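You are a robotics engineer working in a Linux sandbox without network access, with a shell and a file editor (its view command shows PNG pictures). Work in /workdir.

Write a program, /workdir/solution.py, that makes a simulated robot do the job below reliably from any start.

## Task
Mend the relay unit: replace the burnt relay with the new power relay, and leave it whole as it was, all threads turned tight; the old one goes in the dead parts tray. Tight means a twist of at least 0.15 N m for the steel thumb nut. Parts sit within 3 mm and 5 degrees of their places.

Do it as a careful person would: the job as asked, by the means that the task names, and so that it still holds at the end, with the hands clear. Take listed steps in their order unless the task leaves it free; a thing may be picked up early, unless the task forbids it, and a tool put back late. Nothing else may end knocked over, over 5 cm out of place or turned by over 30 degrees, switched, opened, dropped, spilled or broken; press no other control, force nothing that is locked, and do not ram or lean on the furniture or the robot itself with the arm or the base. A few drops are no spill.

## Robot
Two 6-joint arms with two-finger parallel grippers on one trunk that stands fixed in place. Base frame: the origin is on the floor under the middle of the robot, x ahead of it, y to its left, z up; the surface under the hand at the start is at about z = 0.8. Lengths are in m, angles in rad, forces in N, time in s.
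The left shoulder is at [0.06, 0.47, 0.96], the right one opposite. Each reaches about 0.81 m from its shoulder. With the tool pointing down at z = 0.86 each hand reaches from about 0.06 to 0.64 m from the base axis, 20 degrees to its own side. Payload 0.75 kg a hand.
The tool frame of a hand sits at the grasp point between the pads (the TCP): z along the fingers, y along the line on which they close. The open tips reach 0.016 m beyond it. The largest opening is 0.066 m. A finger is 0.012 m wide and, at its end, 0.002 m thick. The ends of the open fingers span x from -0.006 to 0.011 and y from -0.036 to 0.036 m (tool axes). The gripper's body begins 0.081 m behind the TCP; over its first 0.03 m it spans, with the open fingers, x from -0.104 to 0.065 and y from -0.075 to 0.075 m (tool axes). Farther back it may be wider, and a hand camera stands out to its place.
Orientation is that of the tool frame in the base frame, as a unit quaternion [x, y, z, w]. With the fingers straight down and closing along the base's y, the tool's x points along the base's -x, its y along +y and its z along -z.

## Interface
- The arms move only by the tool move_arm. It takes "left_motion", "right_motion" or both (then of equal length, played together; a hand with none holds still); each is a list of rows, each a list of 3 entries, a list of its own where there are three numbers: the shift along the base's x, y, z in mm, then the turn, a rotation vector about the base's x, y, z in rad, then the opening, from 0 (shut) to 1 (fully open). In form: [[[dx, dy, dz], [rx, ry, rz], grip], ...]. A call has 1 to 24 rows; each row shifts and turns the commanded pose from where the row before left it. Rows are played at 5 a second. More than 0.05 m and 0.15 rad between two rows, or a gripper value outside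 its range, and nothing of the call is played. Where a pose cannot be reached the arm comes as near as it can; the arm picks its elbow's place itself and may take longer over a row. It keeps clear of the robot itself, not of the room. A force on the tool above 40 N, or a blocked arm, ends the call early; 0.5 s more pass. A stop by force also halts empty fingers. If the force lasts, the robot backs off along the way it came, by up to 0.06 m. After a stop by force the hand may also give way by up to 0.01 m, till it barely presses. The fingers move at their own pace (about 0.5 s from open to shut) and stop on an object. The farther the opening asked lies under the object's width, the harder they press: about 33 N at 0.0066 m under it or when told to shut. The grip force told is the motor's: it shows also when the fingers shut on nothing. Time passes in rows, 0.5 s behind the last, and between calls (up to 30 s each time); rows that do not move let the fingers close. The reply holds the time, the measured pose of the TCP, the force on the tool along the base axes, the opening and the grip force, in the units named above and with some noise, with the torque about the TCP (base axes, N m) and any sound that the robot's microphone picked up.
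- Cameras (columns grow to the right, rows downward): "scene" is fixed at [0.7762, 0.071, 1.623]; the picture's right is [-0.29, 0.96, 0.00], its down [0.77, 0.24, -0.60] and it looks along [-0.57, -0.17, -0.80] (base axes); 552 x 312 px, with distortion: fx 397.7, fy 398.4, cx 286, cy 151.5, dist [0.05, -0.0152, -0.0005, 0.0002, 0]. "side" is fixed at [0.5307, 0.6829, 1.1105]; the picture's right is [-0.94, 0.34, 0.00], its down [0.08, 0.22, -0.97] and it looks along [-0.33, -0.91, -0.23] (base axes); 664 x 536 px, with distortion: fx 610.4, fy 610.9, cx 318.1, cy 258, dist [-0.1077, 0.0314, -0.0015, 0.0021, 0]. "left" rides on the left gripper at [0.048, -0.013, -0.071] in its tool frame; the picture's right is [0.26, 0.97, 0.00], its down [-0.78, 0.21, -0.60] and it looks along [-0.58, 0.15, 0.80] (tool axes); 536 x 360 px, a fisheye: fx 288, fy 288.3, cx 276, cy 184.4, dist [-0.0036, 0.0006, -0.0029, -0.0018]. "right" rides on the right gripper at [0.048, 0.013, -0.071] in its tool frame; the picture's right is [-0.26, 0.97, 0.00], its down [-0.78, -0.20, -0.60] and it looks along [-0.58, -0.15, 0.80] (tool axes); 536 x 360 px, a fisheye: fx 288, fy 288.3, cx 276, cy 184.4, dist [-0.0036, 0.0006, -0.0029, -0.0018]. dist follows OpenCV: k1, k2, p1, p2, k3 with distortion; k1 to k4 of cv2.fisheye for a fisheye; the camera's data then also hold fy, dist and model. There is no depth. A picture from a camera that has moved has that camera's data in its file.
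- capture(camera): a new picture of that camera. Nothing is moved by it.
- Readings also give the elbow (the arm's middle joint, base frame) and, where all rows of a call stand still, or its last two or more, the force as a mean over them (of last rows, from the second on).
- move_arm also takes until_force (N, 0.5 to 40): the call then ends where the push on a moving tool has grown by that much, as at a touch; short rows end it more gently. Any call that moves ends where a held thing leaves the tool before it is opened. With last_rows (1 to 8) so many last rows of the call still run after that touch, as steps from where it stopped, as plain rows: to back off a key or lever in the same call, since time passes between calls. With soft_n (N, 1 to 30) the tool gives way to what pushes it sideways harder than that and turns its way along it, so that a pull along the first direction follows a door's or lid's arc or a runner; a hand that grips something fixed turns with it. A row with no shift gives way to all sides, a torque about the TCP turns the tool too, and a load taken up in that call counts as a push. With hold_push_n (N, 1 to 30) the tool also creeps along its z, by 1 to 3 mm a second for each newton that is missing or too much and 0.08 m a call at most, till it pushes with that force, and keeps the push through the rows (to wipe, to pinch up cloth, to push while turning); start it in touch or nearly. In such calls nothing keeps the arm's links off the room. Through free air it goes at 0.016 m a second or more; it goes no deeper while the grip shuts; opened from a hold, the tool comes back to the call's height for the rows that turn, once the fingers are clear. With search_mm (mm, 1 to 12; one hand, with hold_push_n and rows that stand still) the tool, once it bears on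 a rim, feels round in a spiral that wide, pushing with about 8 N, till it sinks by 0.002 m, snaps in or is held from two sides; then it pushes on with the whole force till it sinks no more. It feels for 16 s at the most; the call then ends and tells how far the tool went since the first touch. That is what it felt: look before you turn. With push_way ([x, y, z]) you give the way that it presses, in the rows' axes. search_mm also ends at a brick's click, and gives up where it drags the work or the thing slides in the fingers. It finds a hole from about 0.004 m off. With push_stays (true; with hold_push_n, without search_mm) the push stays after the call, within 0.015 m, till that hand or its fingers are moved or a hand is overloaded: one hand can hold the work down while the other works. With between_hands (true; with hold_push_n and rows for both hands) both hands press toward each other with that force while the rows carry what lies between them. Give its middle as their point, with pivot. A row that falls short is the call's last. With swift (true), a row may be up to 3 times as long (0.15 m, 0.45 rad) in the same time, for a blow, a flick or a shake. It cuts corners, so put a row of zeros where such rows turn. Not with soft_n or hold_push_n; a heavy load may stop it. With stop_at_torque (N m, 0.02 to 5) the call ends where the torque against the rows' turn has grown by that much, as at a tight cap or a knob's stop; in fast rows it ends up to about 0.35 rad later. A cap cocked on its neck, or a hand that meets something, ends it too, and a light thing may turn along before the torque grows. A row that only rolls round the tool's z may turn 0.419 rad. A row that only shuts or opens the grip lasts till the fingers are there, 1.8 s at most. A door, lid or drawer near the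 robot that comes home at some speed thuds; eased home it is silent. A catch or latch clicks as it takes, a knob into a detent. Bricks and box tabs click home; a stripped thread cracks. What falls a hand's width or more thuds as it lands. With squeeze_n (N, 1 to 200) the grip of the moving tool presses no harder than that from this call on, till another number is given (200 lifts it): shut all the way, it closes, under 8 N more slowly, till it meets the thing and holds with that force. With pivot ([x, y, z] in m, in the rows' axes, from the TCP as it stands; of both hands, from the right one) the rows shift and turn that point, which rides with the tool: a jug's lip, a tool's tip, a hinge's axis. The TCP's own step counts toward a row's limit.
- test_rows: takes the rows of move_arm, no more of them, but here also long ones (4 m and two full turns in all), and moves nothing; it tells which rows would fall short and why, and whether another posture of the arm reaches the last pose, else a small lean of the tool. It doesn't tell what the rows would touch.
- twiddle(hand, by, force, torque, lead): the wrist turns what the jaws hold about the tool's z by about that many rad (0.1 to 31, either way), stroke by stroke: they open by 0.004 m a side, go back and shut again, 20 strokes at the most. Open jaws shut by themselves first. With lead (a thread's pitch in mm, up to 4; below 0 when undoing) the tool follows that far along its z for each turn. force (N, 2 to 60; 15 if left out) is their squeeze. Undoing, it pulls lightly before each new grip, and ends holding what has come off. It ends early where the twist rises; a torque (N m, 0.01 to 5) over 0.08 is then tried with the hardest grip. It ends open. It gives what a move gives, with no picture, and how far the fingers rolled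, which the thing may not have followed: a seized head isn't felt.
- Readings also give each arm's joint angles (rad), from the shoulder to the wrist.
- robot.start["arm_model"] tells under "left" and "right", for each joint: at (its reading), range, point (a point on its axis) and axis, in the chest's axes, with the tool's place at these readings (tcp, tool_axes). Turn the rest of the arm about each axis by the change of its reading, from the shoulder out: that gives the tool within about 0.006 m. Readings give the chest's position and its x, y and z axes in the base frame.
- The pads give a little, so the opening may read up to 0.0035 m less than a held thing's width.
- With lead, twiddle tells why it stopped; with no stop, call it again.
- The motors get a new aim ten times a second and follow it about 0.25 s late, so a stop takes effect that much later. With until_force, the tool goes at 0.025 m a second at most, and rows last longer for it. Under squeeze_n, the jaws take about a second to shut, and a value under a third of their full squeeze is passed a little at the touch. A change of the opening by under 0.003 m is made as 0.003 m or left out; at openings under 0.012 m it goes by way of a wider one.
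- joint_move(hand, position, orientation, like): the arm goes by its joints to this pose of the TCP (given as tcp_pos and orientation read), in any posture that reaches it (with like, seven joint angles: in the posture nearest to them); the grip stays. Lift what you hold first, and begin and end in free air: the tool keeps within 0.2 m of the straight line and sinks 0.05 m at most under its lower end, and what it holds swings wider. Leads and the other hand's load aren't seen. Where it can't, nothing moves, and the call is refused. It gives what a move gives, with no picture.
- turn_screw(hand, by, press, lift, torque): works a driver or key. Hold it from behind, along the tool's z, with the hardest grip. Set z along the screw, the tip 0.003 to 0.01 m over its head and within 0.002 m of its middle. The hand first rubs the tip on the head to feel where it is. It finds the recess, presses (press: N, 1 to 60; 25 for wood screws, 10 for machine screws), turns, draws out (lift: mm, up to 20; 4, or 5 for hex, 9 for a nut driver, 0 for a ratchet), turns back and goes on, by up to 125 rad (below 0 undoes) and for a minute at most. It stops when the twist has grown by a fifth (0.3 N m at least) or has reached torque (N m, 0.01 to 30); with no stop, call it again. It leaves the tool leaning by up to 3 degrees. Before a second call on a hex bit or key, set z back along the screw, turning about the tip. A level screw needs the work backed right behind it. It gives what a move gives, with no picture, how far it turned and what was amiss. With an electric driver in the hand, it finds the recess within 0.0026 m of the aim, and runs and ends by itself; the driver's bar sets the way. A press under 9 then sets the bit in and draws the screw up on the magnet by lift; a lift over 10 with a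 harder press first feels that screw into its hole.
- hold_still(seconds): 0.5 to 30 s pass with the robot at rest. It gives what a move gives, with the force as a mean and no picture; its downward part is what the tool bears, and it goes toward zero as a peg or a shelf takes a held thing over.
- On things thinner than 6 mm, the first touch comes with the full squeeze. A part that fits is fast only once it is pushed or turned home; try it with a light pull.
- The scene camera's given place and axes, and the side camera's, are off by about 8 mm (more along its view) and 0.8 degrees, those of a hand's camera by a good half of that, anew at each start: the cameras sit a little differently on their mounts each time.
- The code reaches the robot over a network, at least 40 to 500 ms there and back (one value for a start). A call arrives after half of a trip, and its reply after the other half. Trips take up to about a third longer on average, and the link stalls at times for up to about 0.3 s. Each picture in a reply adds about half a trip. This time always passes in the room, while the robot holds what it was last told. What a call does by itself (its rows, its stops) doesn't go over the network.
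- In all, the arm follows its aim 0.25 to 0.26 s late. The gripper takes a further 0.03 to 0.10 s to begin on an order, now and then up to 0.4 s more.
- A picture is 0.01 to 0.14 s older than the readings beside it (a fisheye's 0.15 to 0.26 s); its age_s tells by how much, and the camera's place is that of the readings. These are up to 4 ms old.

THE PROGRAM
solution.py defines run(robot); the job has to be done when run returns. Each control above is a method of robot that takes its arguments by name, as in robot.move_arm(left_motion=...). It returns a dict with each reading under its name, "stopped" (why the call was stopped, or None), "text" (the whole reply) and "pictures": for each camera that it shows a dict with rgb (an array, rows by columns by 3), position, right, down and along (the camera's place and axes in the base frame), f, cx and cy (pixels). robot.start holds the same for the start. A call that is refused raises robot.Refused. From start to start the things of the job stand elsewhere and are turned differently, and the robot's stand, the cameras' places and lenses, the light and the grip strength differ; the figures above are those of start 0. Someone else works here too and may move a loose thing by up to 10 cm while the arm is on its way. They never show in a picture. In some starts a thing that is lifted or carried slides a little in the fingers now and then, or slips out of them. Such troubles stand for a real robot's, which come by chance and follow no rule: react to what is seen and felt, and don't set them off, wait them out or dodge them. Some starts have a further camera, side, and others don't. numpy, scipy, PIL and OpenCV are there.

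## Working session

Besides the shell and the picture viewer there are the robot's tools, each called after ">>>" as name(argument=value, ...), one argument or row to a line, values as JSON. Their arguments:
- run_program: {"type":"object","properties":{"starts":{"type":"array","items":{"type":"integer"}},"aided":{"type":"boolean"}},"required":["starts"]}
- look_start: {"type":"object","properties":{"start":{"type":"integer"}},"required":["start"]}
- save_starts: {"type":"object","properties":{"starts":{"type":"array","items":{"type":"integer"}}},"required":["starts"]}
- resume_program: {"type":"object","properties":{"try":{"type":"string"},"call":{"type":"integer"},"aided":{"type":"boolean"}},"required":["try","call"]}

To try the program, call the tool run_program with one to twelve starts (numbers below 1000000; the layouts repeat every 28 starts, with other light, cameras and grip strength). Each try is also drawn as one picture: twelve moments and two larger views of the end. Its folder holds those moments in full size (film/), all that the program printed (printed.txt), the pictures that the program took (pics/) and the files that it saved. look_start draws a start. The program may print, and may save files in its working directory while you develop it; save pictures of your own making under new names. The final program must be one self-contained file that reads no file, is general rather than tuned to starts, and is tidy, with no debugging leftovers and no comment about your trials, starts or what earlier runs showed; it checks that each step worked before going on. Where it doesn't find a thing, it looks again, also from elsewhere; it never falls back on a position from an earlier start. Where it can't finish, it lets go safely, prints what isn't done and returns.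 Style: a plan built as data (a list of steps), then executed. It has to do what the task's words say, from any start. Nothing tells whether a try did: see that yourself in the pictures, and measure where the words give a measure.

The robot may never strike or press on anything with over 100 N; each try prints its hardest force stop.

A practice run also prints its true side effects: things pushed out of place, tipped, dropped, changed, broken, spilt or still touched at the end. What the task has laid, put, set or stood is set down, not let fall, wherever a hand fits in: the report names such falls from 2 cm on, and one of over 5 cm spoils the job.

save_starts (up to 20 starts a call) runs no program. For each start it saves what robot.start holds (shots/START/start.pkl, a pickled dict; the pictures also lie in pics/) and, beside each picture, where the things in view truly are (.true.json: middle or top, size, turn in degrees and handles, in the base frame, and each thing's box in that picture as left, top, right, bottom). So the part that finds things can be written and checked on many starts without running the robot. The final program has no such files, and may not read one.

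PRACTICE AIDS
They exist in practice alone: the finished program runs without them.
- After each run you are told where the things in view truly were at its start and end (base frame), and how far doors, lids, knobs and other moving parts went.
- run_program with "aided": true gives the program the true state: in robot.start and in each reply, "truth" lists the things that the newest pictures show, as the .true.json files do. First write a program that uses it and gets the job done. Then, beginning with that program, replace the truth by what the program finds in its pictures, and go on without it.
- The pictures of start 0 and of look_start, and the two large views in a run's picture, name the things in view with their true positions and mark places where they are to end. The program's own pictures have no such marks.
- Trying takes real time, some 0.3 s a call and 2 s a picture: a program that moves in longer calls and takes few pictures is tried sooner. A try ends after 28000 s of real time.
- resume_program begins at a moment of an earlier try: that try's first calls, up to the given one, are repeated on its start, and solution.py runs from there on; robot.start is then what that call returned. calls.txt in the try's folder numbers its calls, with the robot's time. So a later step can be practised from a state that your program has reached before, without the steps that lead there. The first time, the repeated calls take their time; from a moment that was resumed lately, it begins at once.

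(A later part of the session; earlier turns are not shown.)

```bash
cd /workdir && sed -n 421,834p src/f_job.py
```

```text
    def spot_unit(self):
        for picture in self.overviews():
            fit = spot_cover(picture, self.unit.shape)
            if fit and fit.score > 0.65:
                return pose(spin(heading(fit.pose)), [*fit.pose[:2, 3], BENCH])
        raise Trouble("the relay unit is not to be seen")

    def survey(self, hand, anchor):
        """Looks at the unit from several sides and calibrates the hand on it."""
        hand.grip, shots, top = 0.6, [], apply(anchor, [0, 0, 0.085])
        for back, height, roll, lean in SURVEY:
            R = spin(hand.bearing(top) + roll)
            view = pose(R @ rot([0, lean, 0]) @ DOWN, anchor[:3, 3] + R @ [-back, 0, height])
            view = hand.leaned(view, top, spare=0.008)
            view[2, 3] = max(view[2, 3], 0.958)
            hand.go(hand.leaned(view, spare=0.008), 0.03, 0.04)
            self.link.call("hold_still", seconds=0.5)
            shots.append(hand.shoot(masked=False))
        return learn_arm(hand, shots, self.unit.shape, anchor)

    def calibrate(self):
        """Both hands learn their true places from the unit, which the fixed camera watches meanwhile."""
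        before = self.spot_unit()
        by_right = self.survey(self.use(self.right), before)
        by_left = self.survey(self.use(self.left), by_right)
        if norm(gap(before, self.spot_unit()) * [1, 1, 0, 0, 0, 0.1]) > 0.007:
            raise Trouble("the unit has been moved")
        self.left.bias, self.unit.pose = by_right @ inv(by_left), by_right

    def map_bench(self):
        """Finds the bare bench, the tray, the new relay and its holder."""
        self.bench = Bench()
        for hand in self.hands:
            hand.grip = 1.0
            for side in (0.7, 0.5, 0.27):
                hand.travel(pose(DOWN, [0.3, side * np.sign(hand.shoulder[1]), 1.07]), 0.02)
                self.bench.add(hand.look())
            hand.rest()
        self.tray.pose = shift(0.03, 0.22) @ self.unit.pose
        self.find_flat(self.left, self.tray, 0.22)
        self.find_relay(self.right, self.relay)
        self.find_holder()

    def stand_relay(self):
        self.set_upright(self.use(self.right), self.relay)

    def choose_spots(self):
        """Finds places where the cover and the nuts can wait, and gives each nut to the nearer hand."""
        point = self.free_place(self.right, self.cover, COVER_ROOM, self.right.shoulder + [0.34, -0.35, 0])
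        self.cover.spot = pose(spin(-np.pi / 2), point - UP * 0.024)
        for index, nut in enumerate(self.nuts):
            stud = self.unit.pose @ shift(*nut.stud)
            nut.hand = min(self.hands, key=lambda hand: hand.distance(stud))
            wish = stud[:3, 3] + [0.1, 0, 0]
            point = self.free_place(nut.hand, nut, [(0, 0.05)], wish, [self.cover] + self.nuts[:index])
            nut.spot = pose(spin(nut.hand.bearing(point)), point)

    # ---- the nuts

    def stud(self, nut, height):
        """The pose of a nut whose foot is this high on its stud."""
        point = apply(self.unit.pose, [*nut.stud, height])
        return pose(spin(nut.hand.bearing(point)), point)

    def nut_grip(self, nut):
        """The tool's pose in the nut's frame: leaned as far as the way to the stud asks for."""
        top = self.stud(nut, 0.106)
        return inv(top) @ nut.hand.leaned(top @ pose(DOWN, UP * 0.02), apply(top, UP * 0.0095), spare=0.006)

    def aim_at_nut(self, nut, rise):
        """Where the tool has to be, as it points now, for a nut that is this far undone."""
        return self.stud(nut, 0.0945 + rise)[:3, 3] - nut.hand.tool[:3, 2] * 0.0105

    def ring_nut(self, nut, end):
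        """Puts the open fingers round a nut, with the wrist wound up to this angle."""
        hand = nut.hand
        hand.grip = 0.56
        self.approach(hand, self.unit, lambda: self.stud(nut, 0.085) @ self.nut_grip(nut), (0.045, 0.028))
        grip = self.stud(nut, 0.085) @ self.nut_grip(nut)
        hand.go(shift(z=0.024) @ grip, 0.002)
        hand.find_axis(end)
        hand.go(turned(hand.tool, swing_to(hand.tool[:3, 2], grip[:3, 2])), 0.002)
        hand.settle(self.aim_at_nut(nut, 0.022), 0.001)
        if not hand.creep(self.aim_at_nut(nut, nut.rise) - hand.tool[:3, 3], 0.007, 7):
            raise Trouble("something is in the way of the fingers at the nut")

    def stroke(self, nut, angle, pace=0.4, **options):
        """Winds back, takes the nut, turns it and lets go; tells whether a rising twist ended the turn."""
        hand = nut.hand
        hand.wind(-angle / 2 - 0.1 * np.sign(angle), -angle / 2)
        self.unit.refit(hand.look(), [self.unit.pose])
        hand.settle(self.aim_at_nut(nut, nut.rise), 0.001)
        hand.pinch(nut)
        before, axis = hand.joints()[5], hand.axis
        reply = hand.play(hand.rolls(angle, -angle * LEAD, pace), **options)
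        nut.rise = np.clip(nut.rise - (hand.joints()[5] - before) * LEAD, 0, THREAD)
        self.mark(nut, True)
        hand.set_grip(0.037)
        if reply["stopped"]:
            hand.play([np.r_[0, 0, 0, swing_to(hand.axis, axis)], np.zeros(6)])
        return bool(reply["stopped"])

    def lift_off(self, nut):
        """Tries a light pull on a nut; tells whether it has come off its stud."""
        hand = nut.hand
        hand.wind(0)
        hand.settle(self.aim_at_nut(nut, nut.rise), 0.0007)
        nut.pose = self.stud(nut, 0.085 + nut.rise)
        hand.grasp(nut)
        if hand.creep(UP * 0.013, 0.002, 8):
            return True
        hand.load = None
        hand.set_grip(0.037)
        return False

    def unscrew(self, nut):
        self.ring_nut(nut, WOUND)
        for _ in range(16):
            if nut.rise > THREAD - 0.0006 and self.lift_off(nut):
                return self.mark(nut, False)
            self.stroke(nut, -2 * WOUND)
        raise Trouble("the nut does not come off")

    def fetch_nut(self, nut):
        self.fetch(self.use(nut.hand), nut)
        if nut.fitted:
            self.unscrew(nut)

    def take_nut_off(self, index):
        nut = self.nuts[index]
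        self.fetch_nut(nut)
        nut.hand.put_down(nut.spot)

    def put_nut_on(self, index):
        nut = self.nuts[index]
        self.fetch_nut(nut)
        self.approach(nut.hand, self.unit, lambda: self.stud(nut, 0.098) @ inv(nut.hand.hold), (0.028,))
        self.line_up(nut.hand, lambda: self.stud(nut, 0.102))
        self.seat(nut.hand, self.stud(nut, 0.091), 0.01, 0.002, 6)
        nut.hand.release(0.02)
        nut.rise = THREAD
        self.mark(nut, True)

    def screw_down(self, nut):
        """Long strokes would roll the fingers off a tight nut, so the last ones are short and slow."""
        met, stiff = 0, False
        for _ in range(32):
            if nut.rise > 0.0002 and not stiff:
                stiff = self.stroke(nut, min(2 * WOUND, nut.rise / LEAD - 0.6), stop_at_torque=0.1)
            else:
                stiff = self.stroke(nut, 0.5, 0.05, stop_at_torque=TIGHT)
                met += stiff
            if met == 3:
                self.stroke(nut, 0.45, 0.05)
                self.stroke(nut, 0.45, 0.05)
                return
        raise Trouble("the nut does not get tight")

    def tighten_nut(self, index):
        """Turns a nut down till it is tight; one that has given trouble is put on afresh, unless it is down."""
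        nut = self.nuts[index]
        hand = self.use(nut.hand)
        if nut.lost and not hand.load:
            self.find_nut(nut)
            if nut.rise > 0.002 or not nut.fitted:
                self.put_nut_on(index)
        elif not nut.fitted:
            self.put_nut_on(index)
        nut.lost = True
        self.ring_nut(nut, -WOUND)
        self.screw_down(nut)
        hand.slide(UP * 0.03)
        if self.misfit(hand, nut, lambda: self.stud(nut, 0.085), 0.0003)[2] > 0.002:
            raise Trouble("the nut is not down on the cover")
        nut.lost = False

    # ---- the cover

    def cover_grip(self):
        """The tool's pose in the cover's frame: on the handle, leaned to reach high over the unit."""
        high = self.unit.pose @ shift(z=0.092)
        T = high @ pose(ALONG, UP * 0.1035)
        return inv(high) @ self.right.leaned(T, apply(T, [0.009, 0, 0.016]), T[:3, 1])

    def pick_cover(self):
        """Takes the loose cover from the bench, or from the unit if it has fallen back there."""
        hand, grip = self.right, self.cover_grip()
        if self.cover.lost:
            self.find_cover()
        self.pick(hand, self.cover, lambda: hand.within_roll(self.cover.pose @ grip))
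        if norm(gap(hand.carried, self.unit.pose)[:2]) < 0.17:
            hand.lift(BENCH + 0.087 - hand.carried[2, 3])

    def take_cover_off(self):
        hand = self.use(self.right)
        if self.cover.fitted:
            hand.grip = 0.5
            self.approach(hand, self.unit, lambda: self.unit.pose @ self.cover_grip())
            hand.close_in(self.unit.pose @ self.cover_grip())
            self.cover.pose = self.unit.pose
            hand.grasp(self.cover)
            self.mark(self.cover, False)
            hand.lift(0.087)
        elif not hand.load:
            self.pick_cover()
        hand.put_down(self.cover.spot)

    def put_cover_on(self):
        """The held cover hides the unit, so the unit is measured first."""
        hand = self.use(self.right)
        if hand.load or self.cover.lost:
            self.take_cover_off()
        hand.grip = 0.7
        self.approach(hand, self.unit, lambda: self.unit.pose @ self.cover_grip(), (0.065, 0.045))
        self.pick_cover()
        hand.travel(self.unit.pose @ shift(z=0.088) @ inv(hand.hold), 0.002)
        hand.look()
        hand.go(self.unit.pose @ shift(z=0.083) @ inv(hand.hold), 0.0007)
        for height in (0.06, 0.04, 0.021):
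            if not hand.creep(apply(self.unit.pose, UP * height) - hand.carried[:3, 3], 0.007, 6):
                raise Trouble("the cover catches on something")
            hand.look()
        hand.go(self.unit.pose @ shift(z=0.02) @ inv(hand.hold), 0.0006)
        self.seat(hand, self.unit.pose, 0.018, 0.004, 6)
        hand.release()
        self.mark(self.cover, True)

    # ---- the swap

    def socket_pose(self, index=None):
        """The pose of a relay that sits in this socket, or else in the burnt one's."""
        x, y = SOCKETS[self.socket if index is None else index]
        return self.unit.pose @ shift(x * MM, y * MM, 0.032)

    def find_burnt(self):
        """The burnt relay is the one whose top is dark."""
        hand = self.use(self.right)
        hand.grip = 1.0
        for x, y in ((0.03, -0.028), (0.04, -0.045), (0.015, -0.015)):
            shot = self.approach(hand, self.unit, lambda: self.unit.pose @ pose(ALONG, [x, y, 0]), (0.165,))
            shades = [shade(shot, self.socket_pose(index), -7, 7) for index in range(3)]
            if not np.isnan(shades).any() and np.diff(np.sort(shades))[0] > 0.5:
                self.socket = int(np.argmin(shades))
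                return self.mark(self.burnt, True)
        raise Trouble("no relay looks burnt")

    def take_seated(self, relay):
        """Grips a relay that sits in the socket."""
        hand, grip = self.right, shift(z=-0.003) @ RELAY_GRIP
        hand.grip = 0.62
        self.approach(hand, self.unit, lambda: self.socket_pose() @ grip)
        relay.pose = self.socket_pose()
        hand.close_in(hand.leaned(relay.pose @ grip))
        hand.grasp(relay)

    def pull_burnt(self):
        """Rocks the relay out under a light pull; a straight pull would lift the unit."""
        hand = self.use(self.right)
        if self.burnt.lost:
            self.find_relay(hand, self.burnt)
        if not self.burnt.fitted:
            return
        if not hand.load:
            self.take_seated(self.burnt)
        foot, still = UP * -0.035, np.zeros(6)
        for angle in np.repeat([0.05, 0.08, 0.1, 0.1, 0.1, 0.12, 0.12, 0.12], 2) * ([1, -1] * 8):
            for _ in range(4):
                if hand.read("force")[2] > -9:
                    hand.play([np.r_[UP * 0.0016, 0, 0, 0], still])
            if hand.carried[2, 3] > self.burnt.pose[2, 3] + 0.011:
                self.mark(self.burnt, False)
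                hand.creep(UP * 0.03, 0.01, 14)
                return
            turn = self.unit.pose[:3, 0] * angle
            rock = np.r_[foot - rot(turn) @ foot, turn] / 2
            hand.play([rock, rock, still, still, -rock, -rock, still])
        hand.release()
        raise Trouble("the burnt relay does not come out")

    def hand_over(self):
        """The hands meet in a V; the left takes the relay by the faces that the right leaves free."""
        give = spin(1.4) @ rot([0, -0.96, 0]) @ -UP
        take = give * [1, -1, 1]
        across = unit(np.cross(give, take))
        self.left.rest()
        self.left.grip, ahead = 1.0, (self.unit.pose[0, 3] + self.tray.pose[0, 3]) / 2
        self.right.travel(pose(np.c_[across, np.cross(give, across), give], [ahead, -0.014, 1.0]), 0.003)
        self.burnt.pose = self.right.carried
        tip = apply(self.burnt.pose, UP * 0.025) + take * 0.004
        grip = pose(np.c_[np.cross(take, across), -across, take], tip) @ inv(PAD)
        self.left.travel(grip @ shift(z=-0.07), 0.003)
        self.left.go(grip, 0.002, 0.012)
        self.left.grasp(self.burnt)
        self.right.release(0.06)

    def in_tray(self, point):
        return (np.abs(apply(inv(self.tray.pose), point)) < [0.06, 0.045, 0.035]).all()

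    def bin_burnt(self):
        """The left hand, which reaches the tray, lays the burnt relay in it."""
        left, right, burnt = self.left, self.right, self.burnt
        if not left.load and not right.load:
            self.find_relay(min(self.hands, key=lambda hand: hand.distance(burnt.pose)), burnt)
            if burnt.fitted:
                self.pull_burnt()
            else:
                hand = self.use(left if left.distance(burnt.pose) < 0.62 else right)
                grip = self.best_grip(hand, burnt)
                cramped = self.regrips > 1 or self.crowding(burnt, grip) > 0.002
                if cramped and self.in_tray((burnt.pose @ burnt.middle)[:3, 3]):
                    return
                self.regrips += 1
                self.take_tumbled(hand, burnt, grip)
        if not left.load:
            self.hand_over()
        elif right.load:
            right.release(0.06)
        self.use(left)
        self.find_flat(left, self.tray)
        centre = np.r_[self.tray.pose[:2, 3], BENCH]
        R = squared(left.view(centre, 0, BENCH) @ left.hold, UP)[:3, :3]
        left.put_down(burnt.shape.resting(R, centre + UP * 0.005))
        shot = self.look_for(left, self.tray, centre, 0.05, 0.97, 0)
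        floor = shot.colours(shot.pixels(grid(centre + UP * 0.005, 0.04, 0.002))).mean(1)
        if np.mean(floor < 0.5 * np.percentile(floor, 75)) < 0.08:
            raise Trouble("the burnt relay does not show in the tray")

    def plug_relay(self):
        """Sets the new relay's pins in the socket, pushes it home, tries it with a light pull and looks at it."""
        hand, relay = self.use(self.right), self.relay
        self.fetch(hand, relay)
        if not relay.fitted:
            self.approach(hand, self.unit, lambda: self.socket_pose() @ inv(hand.hold), (0.074, 0.04))
            self.line_up(hand, lambda: self.socket_pose() @ shift(z=0.013))
            self.seat(hand, self.socket_pose(), 0.012, 0.0065, 9)
            self.mark(relay, True)
        if not hand.load:
            self.take_seated(relay)
        hand.press(33, -9)
        hand.release(0.04)
        off = self.misfit(hand, relay, self.socket_pose, 0.001)
        if max(norm(off[:2]), off[2]) > 0.002:
            relay.lost = off[2] > 0.002
            raise Trouble("the new relay is not home")

    # ---- the end

    def stand_clear(self):
        for hand in self.hands:
            hand.rest()

    def loosen(self):
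        """Opens fingers that a mishap has left shut on something they do not carry."""
        for hand in self.hands:
            if not hand.load and hand.grip == 0:
                hand.set_grip(hand.width + 0.014)

    def let_go(self):
        """Sets down whatever is held, on free bench, and takes the hands away."""
        for hand in self.hands:
            try:
                self.loosen()
                if hand.load:
                    part = hand.load
                    room = COVER_ROOM if part is self.cover else [(0, 0.05)]
                    point = self.free_place(hand, part, room, hand.tool[:3, 3])
                    hand.put_down(part.shape.resting(hand.carried[:3, :3], point))
                hand.rest()
            except (Trouble, self.link.robot.Refused) as trouble:
                print(f"The {hand.hand} hand could not clear away: {trouble}")


PLAN = [
    ("find the unit and calibrate the hands", Job.calibrate),
    ("map the bench", Job.map_bench),
    ("stand the new relay up", Job.stand_relay),
    ("choose places for the parts", Job.choose_spots),
    ("take off the left nut", Job.take_nut_off, 0),
    ("take off the right nut", Job.take_nut_off, 1),
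    ("take off the cover", Job.take_cover_off),
    ("find the burnt relay", Job.find_burnt),
    ("pull out the burnt relay", Job.pull_burnt),
    ("lay the burnt relay in the tray", Job.bin_burnt),
    ("plug in the new relay", Job.plug_relay),
    ("put the cover on", Job.put_cover_on),
    ("put the right nut on", Job.put_nut_on, 1),
    ("tighten the right nut", Job.tighten_nut, 1),
    ("put the left nut on", Job.put_nut_on, 0),
    ("tighten the left nut", Job.tighten_nut, 0),
    ("take the hands away", Job.stand_clear),
]
TRIES = 6


def attempt(job, title, step, *arguments):
    for _ in range(TRIES):
        try:
            job.loosen()
            step(job, *arguments)
            return True
        except (Trouble, job.link.robot.Refused) as trouble:
            print(f"Could not {title}: {trouble}.")
    return False


def run(robot):
    job = Job(robot)
    for index, entry in enumerate(PLAN):
        if not attempt(job, *entry):
            job.let_go()
            print("Not done:", "; ".join(entry[0] for entry in PLAN[index:]))
            return
    print("The relay unit is mended.")
```

```bash
cd /workdir && cat src/e_hand.py src/b_vision2.py
```

```text
# ---------------------------------------------------------------- things

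class Thing:
    """Something on the bench. Its clearest outline lies at `level`; other things keep `berth` away from it."""

    pose, fitted, lost = None, False, False

    def __init__(self, name, shape, level, berth):
        self.name, self.shape, self.level, self.berth = name, shape, level, berth

    def standing(self, T):
        return pose(spin(heading(T)), [*T[:2, 3], BENCH])

    def refit(self, shot, guesses):
        """Takes the best pose that the picture bears out; tells whether there is one."""
        tilt = 0.04 if self.lost else 0.007
        guesses = [shift(*way) @ self.standing(T) for T in guesses for way in np.multiply(COMPASS, 0.004)]
        fit = best_fit(self.shape, [(shot, shot.pose)], guesses, [0.006, 0.006, 0.003, tilt, tilt, 0.05])
        if fit.score > 0.65 and fit.count > 35:
            self.pose = fit.pose
        return self.pose is fit.pose


class Part(Thing):
    """A thing that is carried. It is `fitted` to the unit, or loose; `lost` when its pose has to be found anew.

    The fingers find it `width` wide, or up to `wider` more, and carry it at the height `carry`; `slop` tells
    how far it may shift in them. It waits at its `spot`. A small part is gripped round its `middle`, on one
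    of its `faces`, or up to `leeway` beside it, and drops the last `tip` radians by itself when it is tipped up;
    its `colour` shows as a patch whose size lies between its `areas` (square mm).
    """

    fitted, spot, wider = True, None, 0.006

    def standing(self, T):
        return T if self.lost else levelled(T)


class Cover(Part):
    width, carry, slop = 0.0125, 0.99, [0.002, 0.001, 0.002, 0.02, 0.06, 0.02]

    def __init__(self):
        super().__init__("cover", cover_shape(), 0.085, 0.11)


class Nut(Part):
    """A thumb nut; on its stud it is undone by `rise`."""

    width, carry, slop = 0.022, 0.946, [0.003, 0.001, 0.002, 0.01, 0.012, 0.001]
    middle, faces, leeway, tip, areas = shift(z=0.01), 12, 0.001, 0.2, (180, 800)

    def __init__(self, stud):
        super().__init__("thumb nut", nut_shape(), 0.015, 0.025)
        self.stud, self.rise, self.hand, self.colour = np.array(stud) * MM, 0.0, None, Picture.steel


class Relay(Part):
    width, carry, slop = 0.0227, 0.97, [0.003, 0.001, 0.003, 0.02, 0.06, 0.02]
    middle, faces, leeway, tip, areas = RELAY_MIDDLE, 4, 0.007, 0.0, (300, 2000)

    def __init__(self, burnt):
        super().__init__("burnt relay" if burnt else "new relay", relay_shape(not burnt), 0.045, 0.03)
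        if burnt:
            self.colour, self.match, self.slop, self.wider = Picture.brown, match_burnt, None, 0.03
        else:
            self.colour, self.match, self.fitted = Picture.orange, match_new, False


# ---------------------------------------------------------------- hands

PAD = shift(0.004, 0, 0.016)


class Hand(Arm):
    """An arm and its load; `hold` is the load's pose in the tool frame."""

    def __init__(self, link, hand):
        super().__init__(link, hand)
        self.load, self.hold = None, None

    def play(self, steps, **options):
        reply = super().play(steps, **options)
        surprise = reply["stopped"] and not options
        if surprise:
            self.link.call("hold_still", seconds=1.0)
        if self.load and self.width < 0.6 * self.load.width:
            thing, self.load = self.load, None
            thing.pose, thing.lost = self.carried, True
            self.set_grip(thing.width + 0.014)
            self.slide(UP * 0.03)
            raise Trouble(f"the {thing.name} slipped out of the {self.hand} hand")
        if surprise:
            raise Trouble(f"the {self.hand} arm was stopped: {reply['stopped']}")
        return reply

    @property
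    def carried(self):
        return self.tool @ self.hold

    def look(self):
        """A steady picture; the load is measured in it, then masked."""
        self.link.call("hold_still", seconds=0.5)
        shot = self.shoot()
        if self.load and self.load.slop:
            guesses = [shift(*self.tool[2, :3] * -sunk * MM) @ self.hold for sunk in (0, 2.5, 5, 7.5, 10, 12.5)]
            fit = best_fit(self.load.shape, [(shot, self.mount)], guesses, self.load.slop)
            if fit.score > 0.7:
                self.hold = fit.pose
        if self.load:
            shot.hide(apply(self.carried, self.load.shape.points), 5)
        return shot

    def view(self, point, back, height, roll=0.0, aside=0.0):
        """A pose for looking at a point: so far back and aside from it, at this height."""
        R = spin(self.bearing(point) + roll)
        place = np.r_[point[:2], height] - R @ [back, aside, 0]
        place[0] += max(0.23 - self.distance(shift(*place)), 0)
        return self.leaned(pose(R @ DOWN, place), spare=0.008)

    def within_roll(self, T):
        """This pose, rolled just enough to keep the wrist off its stops."""
        roll = self.roll_at(T)
        return T @ pose(spin(np.clip(roll, -2.95, 2.95) - roll))

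    def travel(self, goal, within=0.004, floor=None):
        """Goes to a pose; a longer way leads up, across above the floor, and down."""
        floor = floor or (self.load.carry if self.load else 0.942)
        here = self.tool
        way = gap(here, goal)
        if norm(way[:2]) > 0.015 or norm(way[3:]) > 0.3:
            for T in (here, goal):
                if T[2, 3] < floor - 0.005:
                    self.go(self.leaned(shift(z=floor - T[2, 3]) @ T), 0.008)
        self.go(goal, within)

    def rest(self):
        point = self.shoulder + [0.24, 0.08 * np.sign(self.shoulder[1]), 0.08]
        if norm(self.tool[:3, 3] - point) > 0.03:
            self.travel(self.view(point, 0, point[2]), 0.02)

    def pinch(self, thing):
        """Shuts the fingers and checks by their width that the thing is between them."""
        opening = self.width
        self.set_grip(0)
        if not -0.003 < self.width - thing.width < thing.wider:
            self.set_grip(opening)
            self.slide(-0.03 * self.tool[:3, 2])
            raise Trouble(f"the {self.hand} fingers missed the {thing.name}")

    def grasp(self, thing):
        self.pinch(thing)
        self.load, self.hold, thing.lost = thing, inv(self.tool) @ thing.pose, False

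    def lift(self, height):
        """Lifts the load just taken; one that sticks is set back and let go."""
        start, part = self.tool[2, 3], self.load
        if not self.creep(UP * height, 0.008, 14):
            self.creep(UP * (start - self.tool[2, 3]), 0.005, 5)
            self.release()
            part.lost = True
            raise Trouble(f"the {part.name} sticks")

    def close_in(self, grip, run=0.025, short=0.003):
        """Goes the last part of the way to a grip along the fingers, feeling for obstacles."""
        self.travel(grip @ shift(z=-run), 0.0008)
        if not self.creep(grip[:3, 3] - self.tool[:3, 3], 0.007, 5):
            self.slide(-0.001 * grip[:3, 2])
            if norm(grip[:3, 3] - self.tool[:3, 3]) > short + 0.001:
                self.slide(-run * grip[:3, 2])
                raise Trouble(f"something is in the way of the {self.hand} fingers")

    def release(self, back=0.03):
        """Lets go, and backs off along the fingers."""
        self.load.pose, self.load = self.carried, None
        self.set_grip(self.width + 0.016)
        self.slide(-back * self.tool[:3, 2])

    def put_down(self, place, floor=None):
        """Lowers the load until it bears on its place, and lets go."""
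        self.travel(self.leaned(shift(z=0.022) @ place @ inv(self.hold)), 0.003, floor)
        self.look()
        height = self.carried[2, 3] - place[2, 3]
        if self.creep(-UP * (height - 0.008), 0.006, 5) and self.creep(-UP * 0.02, 0.002, 4.5):
            raise Trouble(f"the {self.load.name} found nothing to stand on")
        if self.carried[2, 3] - place[2, 3] > 0.016:
            raise Trouble(f"something is in the way of the {self.load.name}")
        self.release()


RELAY_MIDDLE = shift(z=0.029)


def relay_skin():
    """Patches of a relay's surface about its middle: place, normal times area, part (case, label, foot, pins)."""
    patches = []
    for paint, low, high, count in ((0, (-14, -12, 14.2), (14, 12, 45), (6, 6, 7)),
                                    (2, (-14, -12, 9), (14, 12, 14.2), (6, 6, 2)),
                                    (3, (-8, -9, 0), (8, 9, 9), (4, 4, 2))):
        cell = np.subtract(high, low) / count
        for index in np.ndindex(*count):
            for axis in range(3):
                for side, last in ((-1, 0), (1, count[axis] - 1)):
                    normal = np.eye(3)[axis] * side
                    point = low + (np.add(index, 0.5) + normal / 2) * cell
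                    if index[axis] == last and (axis < 2 or (paint, side) in ((0, 1), (2, -1))):
                        label = axis == 2 and paint == 0 and abs(point[0]) < 10 and abs(point[1]) < 9
                        patches.append(np.r_[point * MM, normal * cell.prod() / cell[axis], paint + label])
    patches = np.array(patches)
    return apply(inv(RELAY_MIDDLE), patches[:, :3]), patches[:, 3:6], patches[:, 6].astype(int)


def patches_of(picture, part, near, radius):
    """Place, pixels and area of the patches of a part's colour and size around a place, nearest first."""
    found = []
    for blob in blobs(part.colour(picture), 25):
        place = picture.on_level(blob.mean(0), near[2])[0]
        area = len(blob) * (norm(place - picture.pose[:3, 3]) / picture.focal[0] / MM) ** 2
        if part.areas[0] < area < part.areas[1] and norm(place - near) < radius:
            found.append((place, blob, area))
    return sorted(found, key=lambda patch: norm(patch[0] - near))


def meeting_point(pictures, pixels, near):
    """The point nearest to the rays of one pixel in each picture, drawn faintly toward a guess."""
    eyes = np.array([picture.pose[:3, 3] for picture in pictures])
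    rays = np.array([picture.pose[:3, :3] @ picture.rays(pixel)[0] for picture, pixel in zip(pictures, pixels)])
    across, pull = np.eye(3) - rays[:, :, None] * rays[:, None], 0.002 * np.eye(3)
    return np.linalg.solve(across.sum(0) + pull, np.einsum("nij,nj->i", across, eyes) + pull @ near)


def paint_maps(picture, blob):
    """How well each pixel suits the new relay's orange case, its label, its black foot and its pins."""
    warm, _, light = picture.hues(0.4)
    hull = cv2.fillConvexPoly(np.zeros(warm.shape, np.uint8), cv2.convexHull(blob.astype(np.int32)), 1)
    lead = picture.smooth[..., 0] - picture.smooth[..., 2] * np.exp(picture.grey[0] - picture.grey[2])
    case = picture.orange() & grown(hull, 2) & (lead > 0.3 * cv2.dilate(lead, np.ones((3, 3))))
    bench = np.median(light[grown(hull, 16) & ~grown(hull, 6)])
    plain, lighter = np.clip(4 * warm + 1.4, -0.4, 0.8), np.clip(2 * (light - bench), 0, 1)
    label = np.where(case | ~grown(hull, 1), -1, 3 * lighter - 1)
    foot = np.where(case, -1, np.where(hull, plain - 1.4 * lighter, plain))
    pins = np.where(grown(hull, 2), 0, lighter * (plain > 0.4))
    maps = np.dstack([case * 2 - 1, label, foot, pins]) * ~picture.hidden[..., None]
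    return cv2.GaussianBlur(maps.astype(np.float32), (0, 0), 1.2)


def match_new(pictures, patches, near):
    """The new relay's pose, however it lies, by its colours round a patch in each picture; and the match's merit."""
    points, normals, paint = relay_skin()
    maps = [paint_maps(picture, patch) for picture, patch in zip(pictures, patches)]

    def merit(turns, place):
        total, middles = 0, []
        for picture, patch, suits in zip(pictures, patches, maps):
            eye = picture.pose[:3, 3] - place
            lens = (picture.pixels(place + np.eye(3) * MM) - picture.pixels(place)) / MM
            sight = turns.transpose(0, 2, 1) @ eye
            area = np.maximum(sight @ normals.T - (points * normals).sum(1), 0) / norm(eye)
            spread = points @ turns.transpose(0, 2, 1) @ lens / (1 - sight @ points.T / (eye @ eye))[..., None]
            shown = area * (paint == 0) + 1e-6
            middles.append(patch.mean(0) - np.einsum("np,npk->nk", shown, spread) / shown.sum(1)[:, None])
            index = np.clip(np.rint(spread + middles[-1][:, None]).astype(int), 0, picture.size - 1)
            total = total + (area * suits[index[..., 1], index[..., 0], paint]).sum(1) / 1000
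        return total / len(pictures), np.array(middles)

    turns, chance = Rotation.random(6000, random_state=0).as_matrix(), np.random.default_rng(0)
    place = meeting_point(pictures, [patch.mean(0) for patch in patches], near)
    place = meeting_point(pictures, np.median(merit(turns[:200], place)[1], 1), near)
    turns = turns[np.argsort(-merit(turns, place)[0])[:100]]
    for stride in (0.14, 0.1, 0.07, 0.05, 0.03, 0.02):
        tries = rot(chance.normal(0, stride, (30, 3)) * (np.arange(30) > 0)[:, None]) @ turns[:, None]
        merits, middles = merit(tries.reshape(-1, 3, 3), place)
        turns = tries[np.arange(len(turns)), merits.reshape(-1, 30).argmax(1)]
        best = merits.argmax()
        place = meeting_point(pictures, middles[:, best], near)
    return pose(tries.reshape(-1, 3, 3)[best], place) @ inv(RELAY_MIDDLE), merits[best]


def match_burnt(pictures, patches, near):
    """Likewise for the burnt relay, whose dull colour only tells where to look for its edges."""
    turns = [spin(way * np.pi / 12) @ rot([tilt * np.pi / 6, 0, 0]) @ spin(roll * np.pi / 4)
             for way in range(24) for tilt in range(7) for roll in range(4 if tilt % 6 else 1)]
    middle = meeting_point(pictures, [patch.mean(0) for patch in patches], near)
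    ground = np.vstack([grid(middle - UP * depth * MM, 0.015, 0.003) for depth in range(10, 35, 4)])
    fit = fit_tumbled(pictures, relay_shape(label=False), turns, ground, 0.003, (5, 3, 2, 2))
    return fit.pose, 2 * fit.score


def shade(picture, T, y0, y1):
    """Mean log brightness of a band of the label of the relay at pose T; nan where it is hidden."""
    band = np.mgrid[-9:9:37j, y0:y1:9j, 45:45:1j].reshape(3, -1).T * MM
    pixels = picture.pixels(apply(T, band))
    return np.log(picture.colours(pixels).mean(1) + 5).mean() if picture.inside(pixels).all() else np.nan


class Bench:
    """A map of where the pictures show bare bench."""

    CELL = 0.005

    def __init__(self):
        self.cells = np.mgrid[0.1:0.7:self.CELL, -0.95:0.95:self.CELL, BENCH:BENCH:1j][..., 0].transpose(1, 2, 0)
        self.votes = np.zeros(self.cells.shape[:2])

    def add(self, picture):
        """Bare bench is blue and no brighter than its surroundings; near pictures count most."""
        warm, green, light = (cv2.medianBlur(hue.astype(np.float32), 5) for hue in picture.hues(1.2))
        blue = (warm < -0.2) & (np.abs(green) < 0.1) & ~picture.hidden
        if blue.mean() < 0.02:
            return
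        v, u = np.indices(blue.shape) / 300
        terms = np.dstack([u ** 0, u, v, u * u, u * v, v * v])
        bare = blue & (light < terms @ np.linalg.lstsq(terms[blue], light[blue], rcond=None)[0] + 0.45)
        sight = apply(inv(picture.pose), self.cells)
        pixels = picture.project(sight)
        seen = picture.inside(pixels, 12) & (unit(sight)[..., 2] > 0.55)
        self.votes += seen * (picture.pick(bare, pixels) - 0.55) / norm(sight, axis=2) ** 4

    def distances(self, point):
        return norm(self.cells[..., :2] - point[:2], axis=2)

    def place_for(self, discs, shoulder, wish, taken):
        """A point near the wish and in easy reach, with free bench in these discs (shift along y, radius)."""
        bare = cv2.medianBlur((self.votes > 0).astype(np.uint8), 5)
        room = cv2.distanceTransform(np.pad(bare, 1), cv2.DIST_L2, 5)[1:-1, 1:-1] * self.CELL
        room = np.min([room] + [self.distances(point) - radius for point, radius in taken], 0)
        spare = np.min([np.roll(room, -round(y / self.CELL), 1) - radius for y, radius in discs], 0)
        for y, _ in discs:
            spare[np.abs(self.distances(shoulder - [0, y, 0]) - 0.385) > 0.125] = -1
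        merit = np.minimum(spare, 0.005) + 0.1 * np.minimum(spare, 0.03) - 0.02 * self.distances(wish)
        best = np.unravel_index(merit.argmax(), merit.shape)
        if spare[best] < -0.025:
            raise Trouble("no free place shows on the bench")
        return self.cells[best]
```

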